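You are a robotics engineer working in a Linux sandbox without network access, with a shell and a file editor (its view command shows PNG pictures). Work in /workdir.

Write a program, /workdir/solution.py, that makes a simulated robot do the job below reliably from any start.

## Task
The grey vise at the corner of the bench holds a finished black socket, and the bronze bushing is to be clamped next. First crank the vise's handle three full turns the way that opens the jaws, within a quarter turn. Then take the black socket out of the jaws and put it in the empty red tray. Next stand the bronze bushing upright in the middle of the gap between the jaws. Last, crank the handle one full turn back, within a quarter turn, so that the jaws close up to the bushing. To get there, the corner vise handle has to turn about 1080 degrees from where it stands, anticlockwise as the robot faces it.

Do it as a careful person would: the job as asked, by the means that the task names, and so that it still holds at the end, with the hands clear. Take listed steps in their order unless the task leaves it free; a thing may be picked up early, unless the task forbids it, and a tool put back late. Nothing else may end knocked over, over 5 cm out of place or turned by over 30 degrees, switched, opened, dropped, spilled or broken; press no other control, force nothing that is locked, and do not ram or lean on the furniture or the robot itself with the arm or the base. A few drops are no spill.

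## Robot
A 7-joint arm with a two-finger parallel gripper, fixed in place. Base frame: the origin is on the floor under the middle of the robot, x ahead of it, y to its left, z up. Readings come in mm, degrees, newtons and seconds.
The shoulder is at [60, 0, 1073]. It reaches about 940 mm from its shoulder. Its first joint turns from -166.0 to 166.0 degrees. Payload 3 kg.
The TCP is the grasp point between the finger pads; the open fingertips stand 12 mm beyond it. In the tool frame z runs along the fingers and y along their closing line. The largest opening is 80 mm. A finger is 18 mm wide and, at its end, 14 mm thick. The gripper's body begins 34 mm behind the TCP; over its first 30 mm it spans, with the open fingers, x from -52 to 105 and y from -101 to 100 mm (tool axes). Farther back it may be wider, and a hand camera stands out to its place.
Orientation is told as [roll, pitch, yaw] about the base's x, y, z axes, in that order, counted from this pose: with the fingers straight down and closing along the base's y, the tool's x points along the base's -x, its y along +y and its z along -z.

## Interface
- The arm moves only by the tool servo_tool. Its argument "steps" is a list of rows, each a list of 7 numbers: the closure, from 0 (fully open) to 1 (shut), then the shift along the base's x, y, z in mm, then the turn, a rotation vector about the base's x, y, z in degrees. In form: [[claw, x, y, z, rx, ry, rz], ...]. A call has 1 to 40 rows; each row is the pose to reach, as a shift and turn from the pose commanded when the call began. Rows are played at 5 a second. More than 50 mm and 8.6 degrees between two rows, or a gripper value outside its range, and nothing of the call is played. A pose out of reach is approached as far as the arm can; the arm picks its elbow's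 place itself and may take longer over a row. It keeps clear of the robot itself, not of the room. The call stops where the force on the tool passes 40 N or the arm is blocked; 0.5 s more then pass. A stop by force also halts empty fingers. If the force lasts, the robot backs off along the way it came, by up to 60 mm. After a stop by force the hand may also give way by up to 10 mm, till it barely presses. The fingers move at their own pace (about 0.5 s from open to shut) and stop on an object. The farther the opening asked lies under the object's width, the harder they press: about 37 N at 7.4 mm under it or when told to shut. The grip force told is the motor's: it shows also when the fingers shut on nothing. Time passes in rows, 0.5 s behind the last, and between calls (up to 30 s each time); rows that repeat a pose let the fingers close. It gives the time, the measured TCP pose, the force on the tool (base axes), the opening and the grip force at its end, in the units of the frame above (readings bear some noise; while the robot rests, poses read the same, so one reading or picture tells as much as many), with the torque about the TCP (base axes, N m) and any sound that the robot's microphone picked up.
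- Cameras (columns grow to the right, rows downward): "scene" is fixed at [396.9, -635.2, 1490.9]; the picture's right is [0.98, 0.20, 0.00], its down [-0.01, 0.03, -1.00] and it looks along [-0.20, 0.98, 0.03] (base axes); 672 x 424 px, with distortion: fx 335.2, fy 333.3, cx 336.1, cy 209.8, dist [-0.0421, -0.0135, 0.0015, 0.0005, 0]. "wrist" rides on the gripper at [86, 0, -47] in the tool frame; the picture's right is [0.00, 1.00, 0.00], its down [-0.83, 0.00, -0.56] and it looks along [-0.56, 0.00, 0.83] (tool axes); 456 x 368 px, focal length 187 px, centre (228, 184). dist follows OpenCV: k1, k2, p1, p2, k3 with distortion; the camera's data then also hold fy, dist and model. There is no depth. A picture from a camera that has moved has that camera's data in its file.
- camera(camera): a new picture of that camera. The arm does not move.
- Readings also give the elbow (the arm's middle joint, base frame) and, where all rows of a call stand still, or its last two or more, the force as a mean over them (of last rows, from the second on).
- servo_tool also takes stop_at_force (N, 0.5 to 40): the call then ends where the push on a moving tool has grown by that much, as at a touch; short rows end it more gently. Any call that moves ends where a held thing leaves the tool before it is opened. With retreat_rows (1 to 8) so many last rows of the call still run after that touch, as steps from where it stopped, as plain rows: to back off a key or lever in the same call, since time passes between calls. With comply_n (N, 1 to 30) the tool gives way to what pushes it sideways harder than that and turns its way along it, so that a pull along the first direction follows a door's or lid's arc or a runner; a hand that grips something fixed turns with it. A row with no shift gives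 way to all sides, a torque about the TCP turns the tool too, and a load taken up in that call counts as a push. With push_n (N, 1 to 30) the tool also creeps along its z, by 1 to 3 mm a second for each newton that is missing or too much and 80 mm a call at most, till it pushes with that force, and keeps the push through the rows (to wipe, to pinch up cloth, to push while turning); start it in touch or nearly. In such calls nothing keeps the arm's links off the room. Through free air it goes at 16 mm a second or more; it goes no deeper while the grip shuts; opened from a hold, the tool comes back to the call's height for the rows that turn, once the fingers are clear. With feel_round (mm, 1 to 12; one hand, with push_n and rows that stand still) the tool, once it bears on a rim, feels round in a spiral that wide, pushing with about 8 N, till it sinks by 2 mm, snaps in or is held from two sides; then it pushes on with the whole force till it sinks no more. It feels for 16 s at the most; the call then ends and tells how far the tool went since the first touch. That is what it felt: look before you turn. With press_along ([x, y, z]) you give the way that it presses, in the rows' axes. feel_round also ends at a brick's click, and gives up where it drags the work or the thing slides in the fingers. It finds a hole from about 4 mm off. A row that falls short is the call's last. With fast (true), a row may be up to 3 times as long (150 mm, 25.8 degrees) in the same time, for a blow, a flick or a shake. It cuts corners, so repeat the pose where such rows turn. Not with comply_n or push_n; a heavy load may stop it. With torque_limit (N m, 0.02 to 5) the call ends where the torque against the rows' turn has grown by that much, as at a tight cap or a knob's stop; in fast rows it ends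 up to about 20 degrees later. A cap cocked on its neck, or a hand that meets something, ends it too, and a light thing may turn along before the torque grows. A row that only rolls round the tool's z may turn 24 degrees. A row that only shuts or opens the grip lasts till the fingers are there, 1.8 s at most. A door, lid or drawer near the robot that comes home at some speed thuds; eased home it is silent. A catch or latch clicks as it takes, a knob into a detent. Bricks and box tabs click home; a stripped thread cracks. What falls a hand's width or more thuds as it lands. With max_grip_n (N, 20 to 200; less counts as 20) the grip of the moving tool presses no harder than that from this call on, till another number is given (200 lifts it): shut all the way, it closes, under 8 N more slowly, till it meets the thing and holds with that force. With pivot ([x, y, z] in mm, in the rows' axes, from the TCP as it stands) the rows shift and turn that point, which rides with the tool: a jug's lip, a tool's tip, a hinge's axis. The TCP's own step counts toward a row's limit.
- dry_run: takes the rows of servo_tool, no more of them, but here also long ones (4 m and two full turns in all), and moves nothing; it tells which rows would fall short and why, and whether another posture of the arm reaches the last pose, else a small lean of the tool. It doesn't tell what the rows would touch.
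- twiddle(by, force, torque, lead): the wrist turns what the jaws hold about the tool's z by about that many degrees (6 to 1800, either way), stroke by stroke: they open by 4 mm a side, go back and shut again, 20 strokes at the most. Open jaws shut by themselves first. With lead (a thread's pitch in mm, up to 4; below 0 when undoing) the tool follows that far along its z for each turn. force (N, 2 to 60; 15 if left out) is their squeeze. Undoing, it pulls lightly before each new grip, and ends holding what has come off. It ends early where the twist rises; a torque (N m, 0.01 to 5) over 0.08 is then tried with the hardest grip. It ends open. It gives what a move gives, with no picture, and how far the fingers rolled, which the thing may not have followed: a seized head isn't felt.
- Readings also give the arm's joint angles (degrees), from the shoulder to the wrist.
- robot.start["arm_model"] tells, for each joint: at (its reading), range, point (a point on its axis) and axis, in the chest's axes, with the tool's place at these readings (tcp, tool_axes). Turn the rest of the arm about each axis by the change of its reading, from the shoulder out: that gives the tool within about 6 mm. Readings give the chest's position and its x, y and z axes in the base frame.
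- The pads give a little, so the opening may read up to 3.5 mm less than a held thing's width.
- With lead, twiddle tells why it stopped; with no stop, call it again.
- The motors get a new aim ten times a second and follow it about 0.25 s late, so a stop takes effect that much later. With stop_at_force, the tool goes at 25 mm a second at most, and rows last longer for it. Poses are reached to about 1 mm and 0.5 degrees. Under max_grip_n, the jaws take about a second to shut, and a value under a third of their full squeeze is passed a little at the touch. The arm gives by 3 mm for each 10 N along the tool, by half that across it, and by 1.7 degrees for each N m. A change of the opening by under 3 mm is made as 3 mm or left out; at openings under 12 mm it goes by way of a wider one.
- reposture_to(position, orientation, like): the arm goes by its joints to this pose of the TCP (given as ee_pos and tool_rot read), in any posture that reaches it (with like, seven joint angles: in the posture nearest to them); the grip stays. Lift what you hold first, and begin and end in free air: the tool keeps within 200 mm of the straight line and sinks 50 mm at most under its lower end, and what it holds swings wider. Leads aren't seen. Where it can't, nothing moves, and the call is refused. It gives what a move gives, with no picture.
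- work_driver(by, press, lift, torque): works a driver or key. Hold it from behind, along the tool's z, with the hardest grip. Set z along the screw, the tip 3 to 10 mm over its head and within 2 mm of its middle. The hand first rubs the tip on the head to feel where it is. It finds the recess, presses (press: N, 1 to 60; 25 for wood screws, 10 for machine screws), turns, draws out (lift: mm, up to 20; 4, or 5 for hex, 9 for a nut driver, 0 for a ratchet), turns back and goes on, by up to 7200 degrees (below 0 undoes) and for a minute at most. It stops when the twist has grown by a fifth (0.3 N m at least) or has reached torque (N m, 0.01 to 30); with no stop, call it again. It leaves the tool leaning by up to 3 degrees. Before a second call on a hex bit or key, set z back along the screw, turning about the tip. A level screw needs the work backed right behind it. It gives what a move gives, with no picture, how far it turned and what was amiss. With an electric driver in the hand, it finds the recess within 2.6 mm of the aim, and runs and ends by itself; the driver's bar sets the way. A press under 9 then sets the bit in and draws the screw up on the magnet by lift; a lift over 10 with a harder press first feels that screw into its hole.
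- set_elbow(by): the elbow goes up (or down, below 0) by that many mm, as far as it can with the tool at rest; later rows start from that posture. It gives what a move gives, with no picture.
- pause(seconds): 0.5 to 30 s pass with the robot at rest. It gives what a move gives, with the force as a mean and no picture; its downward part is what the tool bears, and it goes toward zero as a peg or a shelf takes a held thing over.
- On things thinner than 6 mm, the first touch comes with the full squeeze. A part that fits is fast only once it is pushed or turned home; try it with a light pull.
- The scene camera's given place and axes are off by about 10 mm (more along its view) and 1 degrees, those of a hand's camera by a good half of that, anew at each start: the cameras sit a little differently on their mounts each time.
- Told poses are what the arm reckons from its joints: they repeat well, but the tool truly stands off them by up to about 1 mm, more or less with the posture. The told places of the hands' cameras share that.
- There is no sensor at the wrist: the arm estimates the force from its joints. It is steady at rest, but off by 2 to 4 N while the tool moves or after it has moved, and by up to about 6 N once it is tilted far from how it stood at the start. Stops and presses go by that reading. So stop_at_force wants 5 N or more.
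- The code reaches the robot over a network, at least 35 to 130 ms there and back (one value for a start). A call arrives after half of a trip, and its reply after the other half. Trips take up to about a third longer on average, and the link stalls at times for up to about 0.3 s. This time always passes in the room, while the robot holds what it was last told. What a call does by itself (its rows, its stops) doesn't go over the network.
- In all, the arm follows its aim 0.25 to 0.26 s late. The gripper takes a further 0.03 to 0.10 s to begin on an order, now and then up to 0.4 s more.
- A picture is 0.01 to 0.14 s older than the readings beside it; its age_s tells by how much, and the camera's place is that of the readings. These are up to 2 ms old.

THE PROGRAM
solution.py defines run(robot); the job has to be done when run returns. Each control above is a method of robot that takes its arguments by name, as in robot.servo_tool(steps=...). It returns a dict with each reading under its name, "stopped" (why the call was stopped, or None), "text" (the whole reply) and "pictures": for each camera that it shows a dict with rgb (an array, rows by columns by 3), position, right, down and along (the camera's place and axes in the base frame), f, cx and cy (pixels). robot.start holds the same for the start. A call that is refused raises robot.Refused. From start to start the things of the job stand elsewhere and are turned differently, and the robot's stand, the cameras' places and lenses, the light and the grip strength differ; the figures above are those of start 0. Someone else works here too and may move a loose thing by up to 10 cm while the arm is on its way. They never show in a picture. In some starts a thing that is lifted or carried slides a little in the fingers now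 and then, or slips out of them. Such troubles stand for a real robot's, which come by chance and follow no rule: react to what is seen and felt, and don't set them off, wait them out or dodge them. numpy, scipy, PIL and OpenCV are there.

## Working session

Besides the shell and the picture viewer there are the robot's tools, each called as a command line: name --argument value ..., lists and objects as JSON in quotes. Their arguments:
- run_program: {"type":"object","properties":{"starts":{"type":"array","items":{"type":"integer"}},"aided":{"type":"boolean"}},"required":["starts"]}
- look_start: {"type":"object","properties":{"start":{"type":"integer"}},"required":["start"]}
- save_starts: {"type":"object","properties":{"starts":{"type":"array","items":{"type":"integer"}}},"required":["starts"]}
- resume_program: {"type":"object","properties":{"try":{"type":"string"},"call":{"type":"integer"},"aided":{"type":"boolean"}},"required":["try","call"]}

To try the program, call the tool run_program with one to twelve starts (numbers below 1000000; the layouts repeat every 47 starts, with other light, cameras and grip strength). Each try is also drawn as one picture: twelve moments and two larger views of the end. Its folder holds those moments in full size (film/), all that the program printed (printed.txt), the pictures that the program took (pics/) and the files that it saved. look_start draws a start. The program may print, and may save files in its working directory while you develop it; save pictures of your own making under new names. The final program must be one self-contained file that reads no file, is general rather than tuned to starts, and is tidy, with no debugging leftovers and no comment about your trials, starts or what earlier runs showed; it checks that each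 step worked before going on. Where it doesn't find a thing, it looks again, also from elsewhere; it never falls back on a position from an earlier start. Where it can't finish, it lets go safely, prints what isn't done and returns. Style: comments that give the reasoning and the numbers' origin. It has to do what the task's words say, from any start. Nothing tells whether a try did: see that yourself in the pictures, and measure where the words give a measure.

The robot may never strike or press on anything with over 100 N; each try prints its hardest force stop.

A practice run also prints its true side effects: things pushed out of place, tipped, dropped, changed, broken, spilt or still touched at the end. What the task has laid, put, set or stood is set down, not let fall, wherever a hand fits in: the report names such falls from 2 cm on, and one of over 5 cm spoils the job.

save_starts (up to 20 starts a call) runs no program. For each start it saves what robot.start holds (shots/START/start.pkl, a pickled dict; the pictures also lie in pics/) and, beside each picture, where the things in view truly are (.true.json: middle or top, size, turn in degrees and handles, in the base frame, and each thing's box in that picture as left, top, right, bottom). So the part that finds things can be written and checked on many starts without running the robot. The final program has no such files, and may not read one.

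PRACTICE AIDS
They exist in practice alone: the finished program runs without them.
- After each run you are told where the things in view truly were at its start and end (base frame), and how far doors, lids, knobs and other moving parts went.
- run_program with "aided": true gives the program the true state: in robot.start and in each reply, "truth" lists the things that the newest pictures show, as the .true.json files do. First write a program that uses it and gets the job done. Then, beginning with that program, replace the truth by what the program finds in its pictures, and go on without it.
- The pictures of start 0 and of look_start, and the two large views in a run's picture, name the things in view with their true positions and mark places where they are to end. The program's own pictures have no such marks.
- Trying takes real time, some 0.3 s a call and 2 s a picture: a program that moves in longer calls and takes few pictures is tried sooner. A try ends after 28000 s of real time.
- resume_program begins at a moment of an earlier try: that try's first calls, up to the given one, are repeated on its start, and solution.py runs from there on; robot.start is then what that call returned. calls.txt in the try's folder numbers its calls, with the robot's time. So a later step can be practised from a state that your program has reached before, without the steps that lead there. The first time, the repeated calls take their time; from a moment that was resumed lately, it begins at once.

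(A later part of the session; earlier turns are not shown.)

```bash
cd /workdir/dev; ls -la . parts; cat build.sh; wc -l parts/*.py; ls /workdir/runs | tail -30
```

```text
.:
total 108
drwxr-xr-x 4 agent agent 4096 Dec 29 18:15 .
drwxr-xr-x 8 agent agent 4096 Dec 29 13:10 ..
-rw-r--r-- 1 agent agent 2080 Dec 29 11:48 base.py
-rw-r--r-- 1 agent agent  116 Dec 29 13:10 build.sh
-rw-r--r-- 1 agent agent 1863 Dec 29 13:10 cal.pkl
-rw-r--r-- 1 agent agent 4737 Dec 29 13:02 dims.py
-rw-r--r-- 1 agent agent 1324 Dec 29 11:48 e1.py
-rw-r--r-- 1 agent agent  918 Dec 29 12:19 e2.py
-rw-r--r-- 1 agent agent 1548 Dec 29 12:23 e3.py
-rw-r--r-- 1 agent agent  643 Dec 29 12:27 e4.py
-rw-r--r-- 1 agent agent 1649 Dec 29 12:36 e5.py
-rw-r--r-- 1 agent agent 2013 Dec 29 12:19 ex.py
-rw-r--r-- 1 agent agent 2335 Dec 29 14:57 load.py
-rw-r--r-- 1 agent agent  550 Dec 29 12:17 mont.py
drwxr-xr-x 2 agent agent 4096 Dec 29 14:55 parts
drwxr-xr-x 2 agent agent 4096 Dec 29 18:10 parts_v1
-rw-r--r-- 1 agent agent 1592 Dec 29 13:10 t1.py
-rw-r--r-- 1 agent agent  533 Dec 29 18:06 t2.py
-rw-r--r-- 1 agent agent 1177 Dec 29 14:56 t3.py
-rw-r--r-- 1 agent agent 1391 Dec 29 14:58 t4.py
-rw-r--r-- 1 agent agent 1305 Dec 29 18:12 t5.py
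-rw-r--r-- 1 agent agent 1609 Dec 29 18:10 t6.py
-rw-r--r-- 1 agent agent 2068 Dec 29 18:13 t7.py
-rw-r--r-- 1 agent agent 2565 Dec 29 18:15 t8.py
-rw-r--r-- 1 agent agent 2026 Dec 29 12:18 tri.py
-rw-r--r-- 1 agent agent  838 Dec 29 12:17 zoom.py

parts:
total 108
drwxr-xr-x 2 agent agent  4096 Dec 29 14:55 .
drwxr-xr-x 4 agent agent  4096 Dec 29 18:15 ..
-rw-r--r-- 1 agent agent  4147 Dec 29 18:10 10_geom.py
-rw-r--r-- 1 agent agent   986 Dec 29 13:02 20_hand.py
-rw-r--r-- 1 agent agent  9041 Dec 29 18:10 25_things.py
-rw-r--r-- 1 agent agent  8809 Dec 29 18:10 30_view.py
-rw-r--r-- 1 agent agent 12445 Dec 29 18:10 40_find.py
-rw-r--r-- 1 agent agent  6234 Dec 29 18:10 50_plan.py
-rw-r--r-- 1 agent agent  3234 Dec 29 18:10 60_arm.py
-rw-r--r-- 1 agent agent 30392 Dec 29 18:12 70_job.py
-rw-r--r-- 1 agent agent   944 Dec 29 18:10 85_debug.py
cd /workdir/dev; cat parts/[1-8]*.py > ../solution.py; python3 -m py_compile ../solution.py && wc -l ../solution.py
  116 parts/10_geom.py
   22 parts/20_hand.py
  205 parts/25_things.py
  159 parts/30_view.py
  229 parts/40_find.py
  135 parts/50_plan.py
   79 parts/60_arm.py
  577 parts/70_job.py
   14 parts/85_debug.py
 1536 total
009_start4
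009_start6
009_start7
009_start8
009_start9
010_start1
011_start0
011_start11
011_start13
011_start16
011_start2
011_start32
011_start34
011_start4
011_start44
011_start5
011_start7
011_start8
012_start0
012_start10
012_start11
012_start12
012_start16
012_start3
012_start32
012_start34
012_start5
012_start7
012_start8
012_start9
```

```bash
cd /workdir/dev; cat parts/1*.py parts/2*.py parts/3*.py
```

```text
import itertools
import warnings
from dataclasses import dataclass, replace

import cv2
import numpy as np
from scipy.spatial import ConvexHull
from scipy.spatial.transform import Rotation

# ---------------------------------------------------------------- geometry

X, Y, UP = np.eye(3)
FINGERS_DOWN = np.diag([-1.0, 1.0, -1.0])  # the tool's axes at roll = pitch = yaw = 0


class Trouble(Exception):
    """A step has failed."""


class Setback(Trouble):
    """A try has failed in a way that another try may put right."""


def unit(vector):
    return np.asarray(vector, float) / np.linalg.norm(vector)


def turn(axis, degrees):
    return Rotation.from_rotvec(unit(axis) * np.radians(degrees)).as_matrix()


def turn_between(start, end):
    """The rotation vector (degrees, base axes) that takes one set of axes into another."""
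    return Rotation.from_matrix(end @ start.T).as_rotvec(degrees=True)


def square_to(axis, vector):
    """The unit vector along that part of a vector which is at right angles to an axis."""
    return unit(vector - axis * (axis @ vector))


def wrap(degrees):
    return (degrees + 180.0) % 360.0 - 180.0


def bearing(vector):
    return float(np.degrees(np.arctan2(vector[1], vector[0])))


def tool_axes(heading, tilt, roll=0.0):
    """Fingers leaning from straight down towards a heading, closing across that heading.

    Roll 0 has the camera on the near, low side of the hand; roll 180 on the far, high side.
    """
    return turn(UP, heading) @ turn(Y, -tilt) @ FINGERS_DOWN @ turn(UP, roll)


class Solid:
    """A convex body, for lines of sight and for clearances."""

    def __init__(self, corners):
        self.corners = np.asarray(corners, float)
        self.hull = ConvexHull(self.corners)
        planes = np.unique(self.hull.equations.round(5), axis=0)
        self.normals, self.offsets = planes[:, :3], planes[:, 3]

    def wire(self, step=4.0):
        """Points along the body's edges."""
        points = []
        for face, (corners, neighbours) in enumerate(zip(self.hull.simplices, self.hull.neighbors)):
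            for k, other in enumerate(neighbours):
                if other > face and self.hull.equations[face, :3] @ self.hull.equations[other, :3] < 0.999:
                    start, end = self.corners[np.delete(corners, k)]
                    points.append(np.linspace(start, end, int(np.linalg.norm(end - start) / step) + 2))
        return np.vstack(points)

    def clearance(self, points):
        """A lower bound on each point's distance from the body; negative inside."""
        return (points @ self.normals.T + self.offsets).max(axis=-1)

    def hides(self, eye, points, shrink=0.7):
        """Which points the body hides from the eye. It is shrunk so that its own edges show."""
        at_eye = self.normals @ eye + self.offsets + shrink
        at_point = points @ self.normals.T + self.offsets + shrink
        crossing = at_eye / np.where(at_eye == at_point, 1e-9, at_eye - at_point)
        enter = np.where(at_eye > 0, np.where(at_point > 0, 2.0, crossing), 0.0).max(axis=-1)
        leave = np.where((at_point > 0) & (at_eye <= 0), crossing, 1.0).min(axis=-1)
        return enter < leave


def prism(profile, y_from, y_to):
    """A solid with this (x, z) outline, drawn out along y."""
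    return Solid([(x, y, z) for x, z in profile for y in (y_from, y_to)])


def block(xs, ys, zs):
    return Solid([(x, y, z) for x in xs for y in ys for z in zs])


def circle(count):
    angles = np.arange(count) * 2 * np.pi / count
    return np.column_stack([np.cos(angles), np.sin(angles), np.zeros(count)])


def drum(centre, radius, height):
    ring = np.asarray(centre) + radius * circle(16)
    return Solid(np.vstack([ring, ring + height * UP]))


def pieces(start, end, length=12.0):
    """A straight edge cut into short pieces (n x 2 x 3), leaving out 2 mm at its corners."""
    start, end = np.asarray(start, float), np.asarray(end, float)
    inset = 2.0 * unit(end - start)
    marks = np.linspace(start + inset, end - inset, max(1, round(np.linalg.norm(end - start) / length)) + 1)
    return np.stack([marks[:-1], marks[1:]], axis=1)


# The hand in the tool frame, from the data sheet's spans and its outline seen from the side.
HAND_BODY = prism([(-17, -34), (17, -34), (22, -50), (32, -95), (32, -110), (-32, -110), (-32, -95), (-22, -50)],
                  -102, 102)
HAND_FITTINGS = [
    prism([(77, -60), (95, -46), (107, -65), (88, -79)], -14, 14),  # the camera
    prism([(25, -88), (28, -98), (84, -74), (80, -64)], -6, 6),  # its bracket
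    block((-53, -28), (-25, 25), (-82, -44)),  # the box on the other side
    drum((0, 0, -260), 48, 155),  # the wrist
]


def finger_solids(opening):
    """Each finger is a pad and a crooked shank behind it."""
    solids = []
    for side in (-1, 1):
        pad = side * opening / 2
        shank = ((9, 5, -8), (9, 15, -8), (11, 12, -34), (11, 27, -34), (11, 27, -22))
        solids.append(block((-9, 9), (pad, pad + side * 14), (-9, 12)))
        solids.append(Solid([(sign * x, pad + side * y, z) for sign in (-1, 1) for x, y, z in shank]))
    return solids


# ---------------------------------------------------------------- the things, as measured (mm)

BENCH_HEIGHT = 900.0  # only seeds the search for the vise; the fit then measures the height

# The vise's frame: x from the fixed jaw's face towards the back, y to the left, z up from the bench.
JAW_HALF_WIDTH = 65.0
JAW_TOP = 180.0
PLATE = 8.0  # thickness of each jaw's steel face
SLIDE_TOP = 98.0  # work stands on the slide bar, which travels with the moving jaw
BENCH_FRONT, BENCH_LEFT = -40.0, 120.0  # the bench's edges at the vise's corner
SPINDLE_HEIGHT = 78.0
LEAD = 6.0  # jaw travel per turn; anticlockwise opens
CRANK_RADIUS = 68.0
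BAR_OFFSET, BAR_RADIUS, BAR_LENGTH = 99.5, 5.5, 146.0  # offsets count from the moving jaw's face
KNOB_OFFSET, KNOB_RADIUS, KNOB_LENGTH = 132.0, 9.0, 50.0

TRAY_HALF = np.array([110.0, 80.0])  # outside, at the rim
TRAY_RIM, TRAY_FLOOR = 50.0, 4.0


@dataclass(frozen=True)
class Frame:
    """A level frame on the bench."""
    origin: np.ndarray
    yaw: float

    @property
    def axes(self):
        return turn(UP, self.yaw)

    def world(self, points):
        return np.asarray(points, float) @ self.axes.T + self.origin

    def local(self, points):
        return (np.asarray(points, float) - self.origin) @ self.axes

    def bodies(self):
        """The corners of each of its solids, in the base frame."""
        return [self.world(solid.corners) for solid in self.solids()]


@dataclass(frozen=True)
class Vise(Frame):
    gap: float

    def solids(self):
        """The castings, the steel faces and the slide, in the vise's frame."""
        half, face = JAW_HALF_WIDTH, -self.gap
        return [
            prism([(PLATE, JAW_TOP), (49, JAW_TOP), (84, 110), (PLATE, 110)], -half, half),  # fixed jaw
            block((0, PLATE), (-half, half), (145, JAW_TOP - 1)),
            block((PLATE, 160), (-41, 41), (20, 130)),  # body and anvil
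            block((PLATE, 150), (-55, 55), (20, 60)),
            drum((70, 0, 0), 95, 22),  # swivel base
            block((face, PLATE), (-28, 28), (50, SLIDE_TOP - 1)),
            block((face - PLATE, face), (-half, half), (145, JAW_TOP - 1)),
            prism([(face - PLATE, JAW_TOP), (face - 46, JAW_TOP), (face - 71, 110), (face - 71, 45),
                   (face - PLATE, 45)], -half, half),  # moving jaw
        ]

    def edges(self):
        """The crisp edges of the painted castings, in the vise's frame."""
        half, face = JAW_HALF_WIDTH, -self.gap
        across = ((49, JAW_TOP, half), (PLATE, JAW_TOP - 0.5, half), (face - PLATE, JAW_TOP - 0.5, half),
                  (face - 46, JAW_TOP, half), (face - 71, 45, half), (160, 130, 41))
        flanks = (([(PLATE, JAW_TOP), (49, JAW_TOP), (84, 110)], half), ([(78, 129.5), (160, 129.5)], 41),
                  ([(face - PLATE, JAW_TOP), (face - 46, JAW_TOP), (face - 71, 110), (face - 71, 45)], half))
        found = [pieces((x, -y, z), (x, y, z)) for x, z, y in across]
        for path, y in flanks:
            for (x0, z0), (x1, z1) in zip(path, path[1:]):
                found += [pieces((x0, side, z0), (x1, side, z1)) for side in (-y, y)]
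        return np.vstack(found)

    def hider(self):
        """A test of which points (base frame) the vise hides from an eye."""
        solids = self.solids()
        return lambda eye, points: np.any([s.hides(self.local(eye), self.local(points)) for s in solids], axis=0)

    def holds(self, tube):
        """Whether a tube is down between the jaws."""
        x, y, z = self.local(tube.centre)
        return -self.gap < x < 0 and abs(y) < JAW_HALF_WIDTH and SLIDE_TOP < z < JAW_TOP

    def crank_point(self, angle, offset, radius=CRANK_RADIUS):
        """A point that turns with the crank. Angle 0 is knob down; anticlockwise counts up."""
        arm = turn(-X, angle) @ (-radius * UP)
        return self.world(arm + (-self.gap - offset, 0.0, SPINDLE_HEIGHT))

    def crank_parts(self, angle):
        """The knob, the bar and the spindle's head, in the base frame."""
        cross, spindle = self.crank_point(angle, BAR_OFFSET, 0.0), self.axes[:, 0]
        return [Tube("knob", KNOB_RADIUS, 0.0, KNOB_LENGTH).at(self.crank_point(angle, KNOB_OFFSET), spindle),
                Tube("bar", BAR_RADIUS, 0.0, BAR_LENGTH).at(cross, self.crank_point(angle, BAR_OFFSET) - cross),
                Tube("head", 13.0, 0.0, 40.0).at(cross + 9.0 * spindle, spindle)]


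@dataclass(frozen=True)
class Tray(Frame):
    def solids(self):
        (x, y), heights = TRAY_HALF, (0, TRAY_RIM)
        return ([block((side * x, side * (x - 5)), (-y, y), heights) for side in (-1, 1)]
                + [block((-x, x), (side * y, side * (y - 5)), heights) for side in (-1, 1)])

    def holds(self, tube):
        """Whether all of a tube is inside the walls, and down on the floor."""
        corners = self.local(tube.corners())
        return bool((np.abs(corners[:, :2]) < TRAY_HALF).all() and corners[:, 2].min() < TRAY_FLOOR + 8.0)


def ramp(values, low, high):
    return np.clip((values - low) / (high - low), 0.0, 1.0)


# Colour tests, from 0 to 1. They use ratios of the channels, so that brightness drops out.

def blue_grey(rgb):
    blueness = (rgb[..., 2] - rgb[..., 0]) / (rgb.sum(axis=-1) + 30)
    return ramp(blueness - np.median(blueness), 0.01, 0.08)  # against floor and bench, so that a colour cast drops out


def red(rgb):
    return ramp((rgb[..., 0] - rgb[..., 1]) / (rgb[..., 0] + 15), 0.3, 0.5)


def bronze(rgb):
    r, g, b = np.moveaxis(rgb, -1, 0)
    green_lack = (r - g) / (r + 10)  # about 0.25 on bronze, 0 on the olive bench, 0.7 on the tray
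    return ramp((r - b) / (r + 10), 0.25, 0.42) * ramp(green_lack, 0.08, 0.16) * ramp(green_lack, 0.55, 0.42)


def black(rgb):
    return ramp(rgb.max(axis=-1) / np.median(rgb), 0.85, 0.5)


@dataclass(frozen=True)
class Tube:
    """A hollow cylinder, and once it has been seen, its centre and axis in the base frame."""
    name: str
    radius: float
    bore: float
    length: float
    colour: object = None
    chamfer: float = 0.0
    centre: np.ndarray = None
    axis: np.ndarray = None

    def at(self, centre, axis=UP):
        return replace(self, centre=np.array(centre, float), axis=unit(axis))

    @property
    def top(self):
        return self.centre + self.axis * self.length / 2

    @property
    def foot(self):
        return self.centre - self.axis * self.length / 2

    @property
    def stands(self):
        return abs(self.axis[2]) > np.cos(np.radians(10.0))

    def ring(self, count):
        """Unit vectors round the axis; for a lying tube the first one is level."""
        side = unit(np.cross(self.axis, X if abs(self.axis[2]) > 0.9 else UP))
        return circle(count)[:, :2] @ np.array([side, np.cross(self.axis, side)])

    def corners(self):
        return np.vstack([end + self.radius * self.ring(24) for end in (self.foot, self.top)])

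    def flanks(self, eye):
        """The two lines where the eye's rays graze the wall."""
        to_eye = eye - self.centre
        to_eye = to_eye - self.axis * (to_eye @ self.axis)
        cosine = min(0.99, self.radius / np.linalg.norm(to_eye))
        near, side = cosine * unit(to_eye), np.sqrt(1 - cosine ** 2) * np.cross(self.axis, unit(to_eye))
        return np.vstack([pieces(self.foot + offset, self.top + offset, 9.0)
                          for offset in (self.radius * (near + side), self.radius * (near - side))])

    def edges(self, eye):
        """The flanks, and at each end the bore and both sides of the chamfer."""
        ring = self.ring(24)
        chords = np.stack([ring, np.roll(ring, 1, axis=0)], axis=1) / np.cos(np.pi / 24)
        circles = ((self.radius, self.length / 2 - self.chamfer), (self.radius - self.chamfer, self.length / 2),
                   (self.bore, self.length / 2))
        return np.vstack([self.flanks(eye)] + [self.centre + end * along * self.axis + radius * chords
                                               for end in (-1, 1) for radius, along in circles])

    def faces(self, eye, edge_pieces):
        """Which pieces of edges() the tube itself does not hide."""
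        offset, to_eye = edge_pieces.mean(axis=1) - self.centre, eye - edge_pieces.mean(axis=1)
        along = offset @ self.axis
        outward = offset - np.outer(along, self.axis)
        on_wall = np.linalg.norm(outward, axis=1) > self.radius - self.chamfer / 2
        on_end = np.abs(along) > self.length / 2 - self.chamfer - 0.5
        rise = np.sign(along) * (to_eye @ self.axis)
        out = (outward * to_eye).sum(axis=1) / np.linalg.norm(outward, axis=1)
        end_shows = np.where(on_wall, (out > 0) | (rise + out > 0), rise > 0.15 * np.linalg.norm(to_eye, axis=1))
        over_wall = np.linalg.norm(np.cross(eye - self.centre, self.axis)) > 1.3 * self.radius
        return np.where(on_end, end_shows, over_wall)


SOCKET = Tube("socket", radius=21.5, bore=10.5, length=75.0, colour=black, chamfer=1.3)
BUSHING = Tube("bushing", radius=27.6, bore=20.2, length=70.0, colour=bronze, chamfer=3.0)


# ---------------------------------------------------------------- pictures

class View:
    """One wrist picture with the pose of the hand that took it.

    The camera truly sits some millimetres and a degree from where it is told to. `mount` holds
    that error (a shift in mm and a turn in degrees, in the camera's axes). All views of a run
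    share the one array, which the fit of the vise fills in.
    """

    def __init__(self, picture, tcp, tool, opening, mount):
        self.rgb = cv2.GaussianBlur(picture["rgb"].astype(np.float32), (0, 0), 0.7)
        self.told_eye = np.array(picture["position"], float)
        self.told_axes = np.column_stack([picture["right"], picture["down"], picture["along"]])
        self.focal = picture["f"]
        self.centre = np.array([picture["cx"], picture["cy"]]) - 0.5  # pixel i spans i to i + 1
        self.size = np.array(self.rgb.shape[1::-1])
        self.tcp, self.tool, self.mount = np.array(tcp, float), np.array(tool), mount
        self.hand = [HAND_BODY] + finger_solids(opening)

    def eye(self, mount=None):
        return self.told_eye + self.told_axes @ (self.mount if mount is None else mount)[:3]

    def axes(self, mount=None):
        error = (self.mount if mount is None else mount)[3:]
        return self.told_axes @ Rotation.from_rotvec(error, degrees=True).as_matrix()

    def project(self, points, mount=None):
        local = (points - self.eye(mount)) @ self.axes(mount)
        return self.centre + self.focal * local[..., :2] / np.maximum(local[..., 2:], 1e-3)

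    def on_level(self, pixels, z):
        """The points at height z that these pixels show."""
        flat = (np.asarray(pixels, float) - self.centre) / self.focal
        rays = np.concatenate([flat, np.ones(flat.shape[:-1] + (1,))], axis=-1) @ self.axes().T
        return self.eye() + rays * (z - self.eye()[2]) / np.minimum(rays[..., 2:], -1e-3)

    def shows(self, points, margin=3.0):
        """Which points lie in the picture and more than margin (mm) from being behind the hand."""
        pixels = self.project(points)
        seen = ((pixels > 4) & (pixels < self.size - 5)).all(axis=-1)
        eye, local = (self.eye() - self.tcp) @ self.tool, (points - self.tcp) @ self.tool
        for part in self.hand:
            seen &= ~part.hides(eye, local, -margin)
        return seen

    def shadow(self, corners):
        """The outline in the picture of a convex body, in sixteenths of a pixel."""
        return cv2.convexHull((16 * np.clip(self.project(corners), -1500, 1500)).astype(np.int32))

    def evidence(self, colour, covers=()):
        """A map of how much each pixel speaks for the colour; 0 on the hand and on the covers."""
        free = np.ones(self.rgb.shape[:2], np.uint8)
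        for corners in [self.tcp + part.corners @ self.tool.T for part in self.hand[1:]] + list(covers):
            if ((corners - self.eye()) @ self.axes()[:, 2] > 5.0).all():
                cv2.fillConvexPoly(free, self.shadow(corners), 0, shift=4)
        return ((colour(self.rgb) - 0.5) * cv2.erode(free, np.ones((5, 5), np.uint8))).astype(np.float32)

    def sample(self, pixels, image=None):
        """Interpolated values of the picture, or of a map made from it, at pixels (... x 2)."""
        image = self.rgb if image is None else image
        flat = np.clip(pixels.reshape(-1, 2), -1, 1e4).astype(np.float32)
        rows = np.resize(flat, (len(flat) // 512 + 1, 512, 2))  # remap wants a 2-D grid
        values = cv2.remap(image, rows, None, cv2.INTER_LINEAR, borderMode=cv2.BORDER_REPLICATE)
        return values.reshape(-1, *image.shape[2:])[:len(flat)].reshape(pixels.shape[:-1] + image.shape[2:])

    def snap(self, edge_pieces, reach):
        """For each piece of model edge, the best colour step within reach (pixels) across it.

        Gives the steps' pixels, the pieces' normals in the picture, and weights from 0 to 1.
        """
        ends = self.project(edge_pieces)
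        middle, half = ends.mean(axis=1), (ends[:, 1] - ends[:, 0]) / 2
        normal = half[:, ::-1] * [-1, 1] / np.maximum(np.linalg.norm(half, axis=1, keepdims=True), 1e-6)
        across = np.arange(-reach - 1.0, reach + 1.01, 0.5)
        spots = (middle[:, None, None] + across[:, None, None] * normal[:, None, None]
                 + np.linspace(-0.8, 0.8, 5)[:, None] * half[:, None, None])
        profile = self.sample(spots).mean(axis=2)
        step = np.linalg.norm(profile[:, 2:] - profile[:, :-2], axis=-1)
        inner, offsets = step[:, 1:-1], across[2:-2]
        peaks = np.where((inner >= step[:, :-2]) & (inner > step[:, 2:]), inner, 0.0)
        # Beyond 25 grey levels a pixel a step is sure to be an edge, and nearness decides.
        best = (np.minimum(peaks, 25.0) * np.exp(-(offsets / reach) ** 2)).argmax(axis=1)
        before, peak, after = (step[np.arange(len(best)), best + k] for k in range(3))
        fine = np.clip(0.25 * (after - before) / np.maximum(2 * peak - before - after, 1e-6), -0.25, 0.25)
        weight = np.clip((peaks[np.arange(len(best)), best] - 2.0) / 8.0, 0.0, 1.0)  # grain makes about 2
        return middle + (offsets[best] + fine)[:, None] * normal, normal, weight


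def fit_edges(views, outline, visible, start, spread, reaches, mount_of=lambda values: None):
    """Adjust a model's values until its outline lies on the edges in the views.

    outline(values, view) gives edge pieces in the base frame and visible(values, view, pieces)
    tells which of them show. spread says how far each value may be from start. The search
    narrows through reaches (pixels). Gives the values and the share of pieces met within a pixel.
    """
    start, spread = np.array(start, float), np.array(spread, float)
    values, share = start.copy(), 0.0
    for reach in reaches:
        matches = []
        for view in views:
            view.mount[:] = view.mount if mount_of(values) is None else mount_of(values)
            edge_pieces = outline(values, view)
            chosen = visible(values, view, edge_pieces)
            if chosen.any():
                matches.append((view, chosen, *view.snap(edge_pieces[chosen], reach)))
        if not matches:
            return values, 0.0
        weights = np.concatenate([match[-1] for match in matches])

        def misses(trial):
            return np.concatenate([
                ((view.project(outline(trial, view)[chosen], mount_of(trial)).mean(axis=1) - found) * normal).sum(axis=1)
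                for view, chosen, found, normal, _ in matches])

        # Gauss-Newton steps with Cauchy weights, as some pieces always snap to the wrong edge.
        miss = misses(values)
        slope = np.column_stack([(misses(values + 0.01 * nudge) - miss) / 0.01 for nudge in np.diag(spread)])
        scale, change = max(0.5, reach / 4), np.zeros(len(values))
        for _ in range(8):
            trust = weights / (1 + ((miss + slope @ change) / scale) ** 2) / scale ** 2
            change = np.linalg.solve(slope.T @ (trust[:, None] * slope) + np.eye(len(values)),
                                     -slope.T @ (trust * miss) - (values - start) / spread)
        values = values + change * spread
        share = float(np.mean((np.abs(miss + slope @ change) < 1.0) & (weights > 0.3)))
    return values, share


def fit_shadow(view, evidence, corners_of, starts, steps, keep=3):
    """Place a convex body so that its outline takes in as much evidence as it can.

    The best few starts climb by steps that halve. Gives the values and the mean evidence inside,
    which is 0.5 where all of the body shows in its colour.
    """
    def gain(values):
        outline = view.shadow(corners_of(values))
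        low = np.clip(outline.min(axis=(0, 1)) // 16, 0, view.size - 1)
        high = np.clip(outline.max(axis=(0, 1)) // 16 + 2, 1, view.size)
        patch = evidence[low[1]:high[1], low[0]:high[0]]
        inside = cv2.fillConvexPoly(np.zeros(patch.shape, np.uint8), (outline - 16 * low).astype(np.int32), 1, shift=4)
        return float((patch * inside).sum()), max(cv2.contourArea(outline) / 256, 1.0)

    def climb(values):
        best = gain(values)[0]
        for scale in (1.0, 0.5, 0.25, 0.125):
            for _ in range(12):
                trials = [values + sign * scale * step for step in np.diag(steps) for sign in (-1, 1)]
                gains = [gain(trial)[0] for trial in trials]
                if max(gains) <= best:
                    break
                values, best = trials[int(np.argmax(gains))], max(gains)
        return best, values

    ranked = sorted((np.array(start, float) for start in starts), key=lambda values: -gain(values)[0])
    _, values = max((climb(values) for values in ranked[:keep]), key=lambda result: result[0])
    total, area = gain(values)
    return values, total / area
```

```bash
cd /workdir/dev; cat parts/4*.py parts/5*.py parts/6*.py
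```

```text
# ---------------------------------------------------------------- finding things

def best_placements(view, colour, level, patches, lines, yaws, count):
    """Slide and turn a pattern over the picture, laid flat at the height `level`.

    patches are (x from, x to, y from, y to, weight) in the pattern's frame and score by their mean
    colour. lines are narrow patches that score by the edges that run along them. What cannot be
    seen counts neither for nor against. Gives the best few as (score, x, y, yaw).
    """
    cell = 2.5
    span, small = np.arange(-400.0, 401.0, cell), np.arange(-140.0, 141.0, cell)
    middle = view.on_level(view.centre, level)
    ground = middle + np.dstack([*np.meshgrid(span, span), np.zeros((len(span), len(span)))])
    pixels, seen = view.project(ground), view.shows(ground)
    coloured = (view.sample(pixels, colour(view.rgb)) - 0.5) * seen
    slope_y, slope_x = np.gradient(view.sample(pixels), axis=(0, 1))
    # Squaring the slope as a complex number makes rising and falling edges alike.
    grain = ((slope_x + 1j * slope_y) ** 2).sum(axis=-1) / ((slope_x ** 2 + slope_y ** 2).sum(axis=-1) + 60.0) * seen

    def response(image, rectangles, yaw):
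        x, y = np.moveaxis(np.dstack(np.meshgrid(small, small)) @ turn(UP, yaw)[:2, :2], -1, 0)
        kernel = np.zeros(x.shape, np.float32)
        for x0, x1, y0, y1, weight in rectangles:
            inside = (x >= x0) & (x < x1) & (y >= y0) & (y < y1)
            kernel += weight * inside / inside.sum()
        return cv2.filter2D(image.astype(np.float32), -1, kernel, borderType=cv2.BORDER_CONSTANT)

    lines = [(x0, x1, y0, y1, weight if y1 - y0 > x1 - x0 else -weight) for x0, x1, y0, y1, weight in lines]
    scores = [response(coloured, patches, yaw) + response((grain * np.exp(-2j * np.radians(yaw))).real, lines, yaw)
              for yaw in yaws]
    best, best_yaw = np.max(scores, axis=0), np.argmax(scores, axis=0)
    found = []
    for _ in range(count):
        spot = np.unravel_index(best.argmax(), best.shape)
        found.append((float(best[spot]), *ground[spot][:2], yaws[best_yaw[spot]]))
        best[np.linalg.norm(ground - ground[spot], axis=-1) < 15.0] = -1.0
    return found


def fit_vise(views, vise, reaches, mount=None, pose_spread=15.0):
    """Fit the vise's place, heading and gap; given a first guess of the mount, fit that too."""
    closed, wide, hidden = replace(vise, gap=40.0).edges(), replace(vise, gap=41.0).edges(), vise.solids()
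    crank = block((-vise.gap - 160, -vise.gap - 71), (-14, 14), (0, 153))

    def model(values):
        return Vise(values[:3], values[3], values[4])

    def outline(values, view):
        return model(values).world(closed + (wide - closed) * (values[4] - 40.0))

    def visible(values, view, edge_pieces):
        eye, local = model(values).local(view.eye()), model(values).local(edge_pieces)
        covered = np.any([solid.hides(eye, local) for solid in hidden + [crank]], axis=0)
        return (view.shows(edge_pieces, 6.0) & ~covered).all(axis=1)

    start, spread = [*vise.origin, vise.yaw, vise.gap], [pose_spread] * 3 + [pose_spread / 3, 3.0]
    if mount is None:
        values, share = fit_edges(views, outline, visible, start, spread, reaches)
        return model(values), share, None
    values, share = fit_edges(views, outline, visible, [*start, *mount], spread + [8.0] * 3 + [0.8] * 3,
                              reaches, lambda values: values[5:])
    return model(values), share, values[5:]


def spot_vise(view, gap):
    """The likeliest vise in one view from above, and the share of its edges that the picture has."""
    half, front = JAW_HALF_WIDTH, -gap - PLATE
    patches = [(PLATE, 49, -half, half, 0.4), (front - 38, front, -half, half, 0.4), (-gap, 0, -22, 22, -0.2),
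               (front - 38, 49, half, half + 16, -0.2), (front - 38, 49, -half - 16, -half, -0.2)]
    lines = [(x - 3, x + 3, -half, half, 0.15) for x in (49, PLATE, 0, -gap, front, front - 38)]
    lines += [(x0, x1, y - 3, y + 3, 0.15) for x0, x1 in ((0, 49), (front - 38, -gap)) for y in (-half, half)]
    yaws = outward(view.tcp) + np.arange(-72.0, 73.0, 4.0)  # the crank has to face the robot, more or less
    fits = [fit_vise([view], Vise(np.array([x, y, BENCH_HEIGHT]), yaw, gap), (8, 5, 3, 2))[:2]
            for _, x, y, yaw in best_placements(view, blue_grey, BENCH_HEIGHT + JAW_TOP, patches, lines, yaws, 4)]
    return max(fits, key=lambda fit: fit[1])


def calibrate(views, vise):
    """Fit the vise and the camera's mount together, from views with the hand turned several ways.

    The mount may be 10 mm off, enough to catch neighbouring edges, so several guesses compete.
    """
    shifts = [np.zeros(3), *(7.0 * np.eye(3)), *(-7.0 * np.eye(3))]
    fits = [fit_vise(views, replace(vise, origin=vise.origin + views[0].told_axes @ shift), (12, 8, 6, 4, 3, 2),
                     np.concatenate([shift, np.zeros(3)])) for shift in shifts]
    vise, _, mount = max(fits, key=lambda fit: fit[1])
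    vise, share, views[0].mount[:] = fit_vise(views, vise, (3, 2, 2), mount)
    return vise, share


def measure_gap(views, vise):
    """The vise with the gap that the views show. Guesses a turn to either side compete."""
    fits = [fit_vise(views, replace(vise, gap=vise.gap + change), (5, 3, 2, 2), pose_spread=0.5)
            for change in LEAD * np.arange(-3.0, 3.1, 1.0)]
    best, share, _ = max(fits, key=lambda fit: fit[1])
    return replace(vise, gap=best.gap), share


def find_knob(views, vise):
    """The crank's angle, from the flanks of its knob and bar, and the share of them that fits."""
    hides = vise.hider()

    def outline(values, view):
        knob, bar, _ = vise.crank_parts(values[0])
        return np.vstack([knob.flanks(view.eye()), bar.flanks(view.eye())])

    def visible(values, view, edge_pieces):
        return (view.shows(edge_pieces) & ~hides(view.eye(), edge_pieces)).all(axis=1)

    def darkness(angle):  # the bar looks the same after half a turn; the black knob tells its ends apart
        core = np.array([vise.crank_point(angle, KNOB_OFFSET + step) for step in (-15, -5, 5, 15)])
        return np.mean([black(view.rgb)[tuple(np.clip(view.project(core), 0, view.size - 1).astype(int).T[::-1])]
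                        for view in views])

    fits = [fit_edges(views, outline, visible, [angle], [5.0], (5, 2)) for angle in np.arange(0.0, 360.0, 6.0)]
    values, share = max(fits, key=lambda fit: fit[1] + 0.2 * darkness(fit[0][0]))
    return float(wrap(values[0])), share


def find_tray(view, vise, covers=()):
    """The red tray on the vise's bench, or None. covers are bodies that may hide parts of it."""
    bench, (x, y) = vise.origin[2], TRAY_HALF
    hull = block((-x, x), (-y, y), (0, TRAY_RIM)).corners
    rough = best_placements(view, red, bench + TRAY_RIM / 2, [(-x, x, -y, y, 1.0)], [], np.arange(0.0, 180.0, 15.0), 3)

    def model(values):
        return Tray(np.array([*values[:2], bench]), values[2])

    starts = [(x, y, yaw) for _, x, y, _ in rough for yaw in np.arange(0.0, 180.0, 15.0)]
    values, filled = fit_shadow(view, view.evidence(red, vise.bodies() + list(covers)),
                                lambda values: model(values).world(hull), starts, [16.0, 16.0, 8.0], keep=8)
    # A tray stands on the bench top; red things on the floor show beyond its edges.
    on_bench = vise.local(model(values).origin)[0] > BENCH_FRONT
    return model(values) if filled > 0.15 and on_bench else None


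def fit_tube(views, model, spread, reaches, hides):
    """Fit a tube whose pose is model(values), starting from zeros. Gives it and its share of edges."""
    def visible(values, view, edge_pieces):
        free = view.shows(edge_pieces) & ~hides(view.eye(), edge_pieces)
        return free.all(axis=1) & model(values).faces(view.eye(), edge_pieces)

    values, share = fit_edges(views, lambda values, view: model(values).edges(view.eye()), visible,
                              np.zeros(len(spread)), spread, reaches)
    return model(values), share


def refit(views, tube, hides, reaches=(4, 3, 2)):
    """Fit a resting tube that is roughly placed. A lying one may be propped up at one end."""
    def model(values):
        if tube.stands:
            return tube.at(tube.centre + values[:3])
        return tube.at(tube.centre + values[:3], turn(UP, values[3]) @ turn(tube.ring(1)[0], values[4]) @ tube.axis)

    return fit_tube(views, model, [4.0, 4.0, 0.3] if tube.stands else [5.0, 5.0, 1.0, 6.0, 2.0], reaches, hides)


def in_colour(view, tube):
    """How much of a tube's outline is filled with its colour, from 0 to 1."""
    inside = cv2.fillConvexPoly(np.zeros(view.rgb.shape[:2], np.uint8), view.shadow(tube.corners()), 1, shift=4)
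    return float(tube.colour(view.rgb)[inside > 0].sum() / max(1, inside.sum()))


def find_standing(view, tube, feet, hides):
    """Fits of a tube standing on one of the spots `feet`, a grid a few mm fine.

    Its top shows as a ring of its own colour round a darker bore.
    """
    tops, rays, coloured = feet + tube.length * UP, circle(12), tube.colour(view.rgb)
    ring = view.project(tops[:, None] + rays * (tube.radius - tube.chamfer + tube.bore) / 2)
    light = view.sample(ring).sum(axis=-1)
    dark = view.sample(view.project(tops[:, None] + rays * tube.bore * 0.75)).sum(axis=-1)
    contrast = np.quantile((light - dark) / (light + dark + 30), 0.25, axis=1)
    within = view.sample(view.project(tops[:, None] + rays * tube.bore * 0.9), coloured)
    score = contrast * np.maximum(view.sample(ring, coloured), within).mean(axis=1)
    score *= view.shows(tops) & ~hides(view.eye(), tops + 2.0 * UP)
    fits = []
    while len(fits) < 3 and score.max() > 0.06:
        foot = feet[score.argmax()]
        fits.append(refit([view], tube.at(foot + tube.length / 2 * UP), hides))
        score[np.linalg.norm(feet - foot, axis=1) < 4.0] = 0.0
    return fits


def find_lying(view, tube, level, hides):
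    """Fits of a tube lying on a surface at this height: a block of its colour with straight flanks."""
    half, radius = tube.length / 2, tube.radius
    patches = [(-half, half, -radius, radius, 1.0),
               (-half, half, radius, radius + 10, -0.3), (-half, half, -radius - 10, -radius, -0.3),
               (half, half + 10, -radius, radius, -0.2), (-half - 10, -half, -radius, radius, -0.2)]
    lines = [(-half, half, y - 2.5, y + 2.5, 0.25) for y in (-radius, radius)]
    places = best_placements(view, tube.colour, level + radius, patches, lines, np.arange(0.0, 180.0, 7.5), 8)
    fits = [refit([view], tube.at((x, y, level + radius), turn(UP, yaw) @ X), hides, (8, 5, 3, 2))
            for _, x, y, yaw in places]
    return [(found, share) for found, share in fits if in_colour(view, found) > 0.45]


def find_held(view, expected, hides):
    """Where a tube sits in the fingers, or None. It can slide along the pads and swing between them."""
    along_pads, closing = view.tool[:, [0, 2]], view.tool[:, 1]

    def slid(values):
        swing = turn(closing, values[2])
        return expected.at(view.tcp + swing @ (expected.centre - view.tcp) + along_pads @ values[:2],
                           swing @ expected.axis)

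    def refined(rough):
        def model(values):
            swing = turn(closing, values[3]) @ turn(np.cross(closing, rough.axis), values[4])
            return rough.at(rough.centre + view.tool @ values[:3], swing @ rough.axis)
        return fit_tube([view], model, [3.0, 1.0, 3.0, 4.0, 1.0], (8, 5, 3, 2), hides)

    starts = [(x, z, swing) for x in (-8, 0, 8) for z in (-8, 0, 8, 16) for swing in range(-90, 91, 10)]
    values, _ = fit_shadow(view, view.evidence(expected.colour), lambda values: slid(values).corners(),
                           starts, [3.0, 3.0, 4.0])
    guesses = [(0, 0, 0), values, (0, 4, 0), (0, 8, 0), (0, 0, -5), (0, 0, 5)]
    fits = [refined(slid(np.array(guess, float))) for guess in guesses]
    found, share = max(fits, key=lambda fit: fit[1])
    if fits[0][1] > share - 0.05:  # no other guess is clearly better than that it has stayed put
        found, share = fits[0]
    return found if share > 0.4 else None


def spots(frame, xs, ys, z, step):
    """A level grid of points in the base frame."""
    x, y = np.meshgrid(np.arange(xs[0], xs[1] + 0.1, step), np.arange(ys[0], ys[1] + 0.1, step))
    return frame.world(np.column_stack([x.ravel(), y.ravel(), np.full(x.size, z)]))


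# ---------------------------------------------------------------- reach and clearance

# From the arm's model: joint 7 lies 207 mm behind the TCP, joint 6 is 88 mm to its side, and
# joint 6 gets at most 719 mm from the shoulder. The last few mm are left for the servo.
SHOULDER = np.array([60.0, 0.0, 1073.0])
WRIST_BACK, WRIST_OFFSET, STRETCH = 207.0, 88.0, 712.0
UPPER_ARM, FOREARM, FOREARM_KINK = 327.0, 393.0, 12.0  # the elbow is offset, so the forearm droops 12 degrees more
LINK_RADIUS = 60.0
FULL_OPENING = 80.0


def outward(point):
    """The heading from the shoulder to a point."""
    return bearing(point - SHOULDER)


def spare_reach(tcp, tool):
    to_wrist = tcp - WRIST_BACK * tool[:, 2] - SHOULDER
    along = to_wrist @ tool[:, 2]
    return STRETCH - np.hypot(along, np.linalg.norm(to_wrist - along * tool[:, 2]) - WRIST_OFFSET)


def within_reach(tcp, tool):
    """The point itself, or the nearest towards the robot at its height that the tool reaches."""
    inward = turn(UP, outward(tcp)) @ -X
    while spare_reach(tcp, tool) < 0 and (SHOULDER - tcp) @ inward > 100:
        tcp = tcp + 2.0 * inward
    return tcp


def forearm_for(tcp, tool):
    """Points along the wrist and the forearm with the elbow up, or None if a wrist joint is near its stop."""
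    fingers, flange = tool[:, 2], tcp - WRIST_BACK * tool[:, 2]
    forearm = unit(flange - SHOULDER)
    for _ in range(3):  # the wrist's place and the forearm's direction depend on each other
        wrist = flange - WRIST_OFFSET * square_to(fingers, forearm)
        span, left = np.linalg.norm(wrist - SHOULDER), unit(np.cross(UP, wrist - SHOULDER))
        droop = np.degrees(np.arccos(min(1.0, (FOREARM ** 2 + span ** 2 - UPPER_ARM ** 2) / (2 * FOREARM * span))))
        forearm = turn(left, droop + FOREARM_KINK) @ unit(wrist - SHOULDER)
    hinge = np.cross(forearm, fingers)  # along joint 6, and as long as the sine of its angle
    joint_7 = np.degrees(np.arctan2(np.cross(hinge, tool[:, 1]) @ fingers, hinge @ tool[:, 1]))
    if np.linalg.norm(hinge) < 0.3 or hinge @ left < 0.0 or abs(wrap(joint_7 + 45.0)) > 150.0:
        return None
    return np.vstack([np.linspace(flange, wrist, 4), np.linspace(wrist, wrist - 300.0 * forearm, 11)])


def between(start, end, joint_7, step=40.0):
    """Poses on the way from one pose to another, close enough together to be rows.

    The way is straight, but bends towards the robot where the hand's lean would put it out of
    reach. The roll goes the way round that keeps joint 7 in its range, whose middle is at -45
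    degrees; swinging round the robot turns a hanging hand without that joint's help.
    """
    (tcp, tool), (tcp_to, tool_to) = start, end
    quaternion = Rotation.from_matrix(tool.T @ tool_to).as_quat()
    roll = wrap(2 * np.degrees(np.arctan2(quaternion[2], quaternion[3])))
    if abs(roll) > 20.0:
        swing = wrap(outward(tcp_to) - outward(tcp)) * -tool_to[2, 2]
        roll -= 360.0 * round((joint_7 + roll + swing + 45.0) / 360.0)
    lean = turn_between(tool @ turn(UP, roll), tool_to)
    count = int(max(np.linalg.norm(tcp_to - tcp) / step, np.hypot(roll, np.linalg.norm(lean)) / 7.5)) + 1
    poses = []
    for part in np.arange(1, count) / count:
        axes = Rotation.from_rotvec(part * lean, degrees=True).as_matrix() @ tool @ turn(UP, part * roll)
        poses.append((within_reach(tcp + part * (tcp_to - tcp), axes), axes))
    return poses + [end]


class Shape:
    """Several convex bodies, with points along their edges for measuring clearances."""

    def __init__(self, solids):
        self.solids = solids
        self.wire = np.vstack([solid.wire() for solid in solids])

    def clearance(self, points, least=40.0):
        """The least distance from the points to the bodies, counted up to `least`."""
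        for solid in self.solids:
            low, high = solid.corners.min(axis=0) - least, solid.corners.max(axis=0) + least
            near = points[((points > low) & (points < high)).all(axis=1)]
            least = min(least, solid.clearance(near).min(initial=least))
        return least


def hand_shape(opening, load=None):
    """The hand in the tool frame, with the corners of what it holds."""
    return Shape([HAND_BODY, *HAND_FITTINGS, *finger_solids(opening)] + ([] if load is None else [Solid(load)]))


def clearance(hand, pose, room):
    tcp, tool = pose
    return min(room.clearance(tcp + hand.wire @ tool.T), hand.clearance((room.wire - tcp) @ tool))


def plan_route(start, end, joint_7, hand, room, wanted=12.0):
    """The lowest way from pose to pose that keeps clear: straight if it can, else up, over and down."""
    def least(waypoints):
        poses = [pose for a, b in zip([start] + waypoints, waypoints) for pose in between(a, b, joint_7, 20.0)]
        return min(clearance(hand, pose, room) for pose in poses)

    wanted = min(wanted, clearance(hand, start, room) - 1, clearance(hand, end, room) - 1)
    routes = [[end]]
    for height in max(start[0][2], end[0][2]) + np.arange(0.0, 181.0, 30.0):
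        routes.append([(within_reach(np.array([*tcp[:2], height]), tool), tool) for tcp, tool in (start, end)] + [end])
    for route in routes:
        if least(route) >= wanted:
            return route
    return max(routes, key=least)



@dataclass(frozen=True)
class Grip:
    """How the fingers take a tube, told as if it stood: their lean, and how far below its top and past its axis.

    A positive lean has the camera on the low side of the hand, a negative one on the high side.
    """
    tilt: float
    depth: float
    past: float = 0.0

    def holding(self, tube):
        """The tube in the tool frame."""
        tool = tool_axes(0.0, abs(self.tilt), 0.0 if self.tilt > 0 else 180.0)
        return tube.at(np.array([-self.past, 0.0, self.depth - tube.length / 2]) @ tool, UP @ tool)


def hand_pose(held, tube, closing):
    """The pose that brings a held tube (tool frame) to where `tube` is, with the fingers closing that way."""
    def axes(axis, side):
        return np.column_stack([axis, square_to(axis, side), np.cross(axis, square_to(axis, side))])

    tool = axes(tube.axis, closing) @ axes(held.axis, Y).T
    return tube.centre - tool @ held.centre, tool

# ---------------------------------------------------------------- the arm

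CAMERA = np.array([86.0, 0.0, -47.0])  # in the tool frame


class Arm:
    """The robot's controls, in terms of poses (TCP, tool axes) in the base frame."""

    def __init__(self, robot):
        self.robot, self.reading = robot, robot.start
        self.closure = 0.0
        self.mount = np.zeros(6)

    @property
    def tcp(self):
        return np.array(self.reading["ee_pos"], float)

    @property
    def tool(self):
        return Rotation.from_euler("xyz", self.reading["tool_rot"], degrees=True).as_matrix() @ FINGERS_DOWN

    @property
    def pose(self):
        return self.tcp, self.tool

    @property
    def opening(self):
        return self.reading["grip_width"]

    @property
    def joint_7(self):
        return self.reading["joint angles"][6]

    def play(self, poses, **options):
        """Run through the poses and say whether the hand got to the last one.

        Rows count from the measured pose, so that small errors do not add up from call to call.
        """
        poses = list(poses) + [poses[-1]]  # a repeated row lets the arm settle
        for first in range(0, len(poses), 40):
            tcp, tool = self.pose
            rows = [[float(value) for value in (self.closure, *(to - tcp), *turn_between(tool, axes))]
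                    for to, axes in poses[first:first + 40]]
            self.reading = self.robot.servo_tool(steps=rows, **options)
            to, axes = poses[first:first + 40][-1]
            TRACE(self, to, options)
            if (self.reading["stopped"] or np.linalg.norm(self.tcp - to) > 6.0
                    or np.linalg.norm(turn_between(self.tool, axes)) > 2.5):
                return False
        return True

    def move(self, tcp, tool=None, step=40.0, **options):
        end = (np.array(tcp, float), self.tool if tool is None else tool)
        return self.play(between(self.pose, end, self.joint_7, step), **options)

    def set_opening(self, opening, **options):
        """Open or close the fingers where the hand stands, and give the opening they come to."""
        self.closure = 1.0 - min(opening, FULL_OPENING) / FULL_OPENING
        self.reading = self.robot.servo_tool(steps=[[self.closure] + [0.0] * 6] * 4, **options)
        return self.opening

    def reposture(self, tcp, tool, like):
        """Go to a pose by the joints, in the posture nearest to `like`."""
        with warnings.catch_warnings():  # a level tool is in gimbal lock; any of its angle triples will do
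            warnings.simplefilter("ignore")
            angles = Rotation.from_matrix(tool @ FINGERS_DOWN).as_euler("xyz", degrees=True)
        try:
            self.reading = self.robot.reposture_to(position=tcp.tolist(), orientation=angles.tolist(),
                                                   like=[float(angle) for angle in like])
        except self.robot.Refused:
            return False
        TRACE(self, tcp, 'reposture')
        return np.linalg.norm(self.tcp - tcp) < 10.0

    def look(self):
        picture = self.robot.camera(camera="wrist")["pictures"]["wrist"]
        return KEEP(View(picture, self.tcp, self.tool, self.opening, self.mount), self.opening)
```

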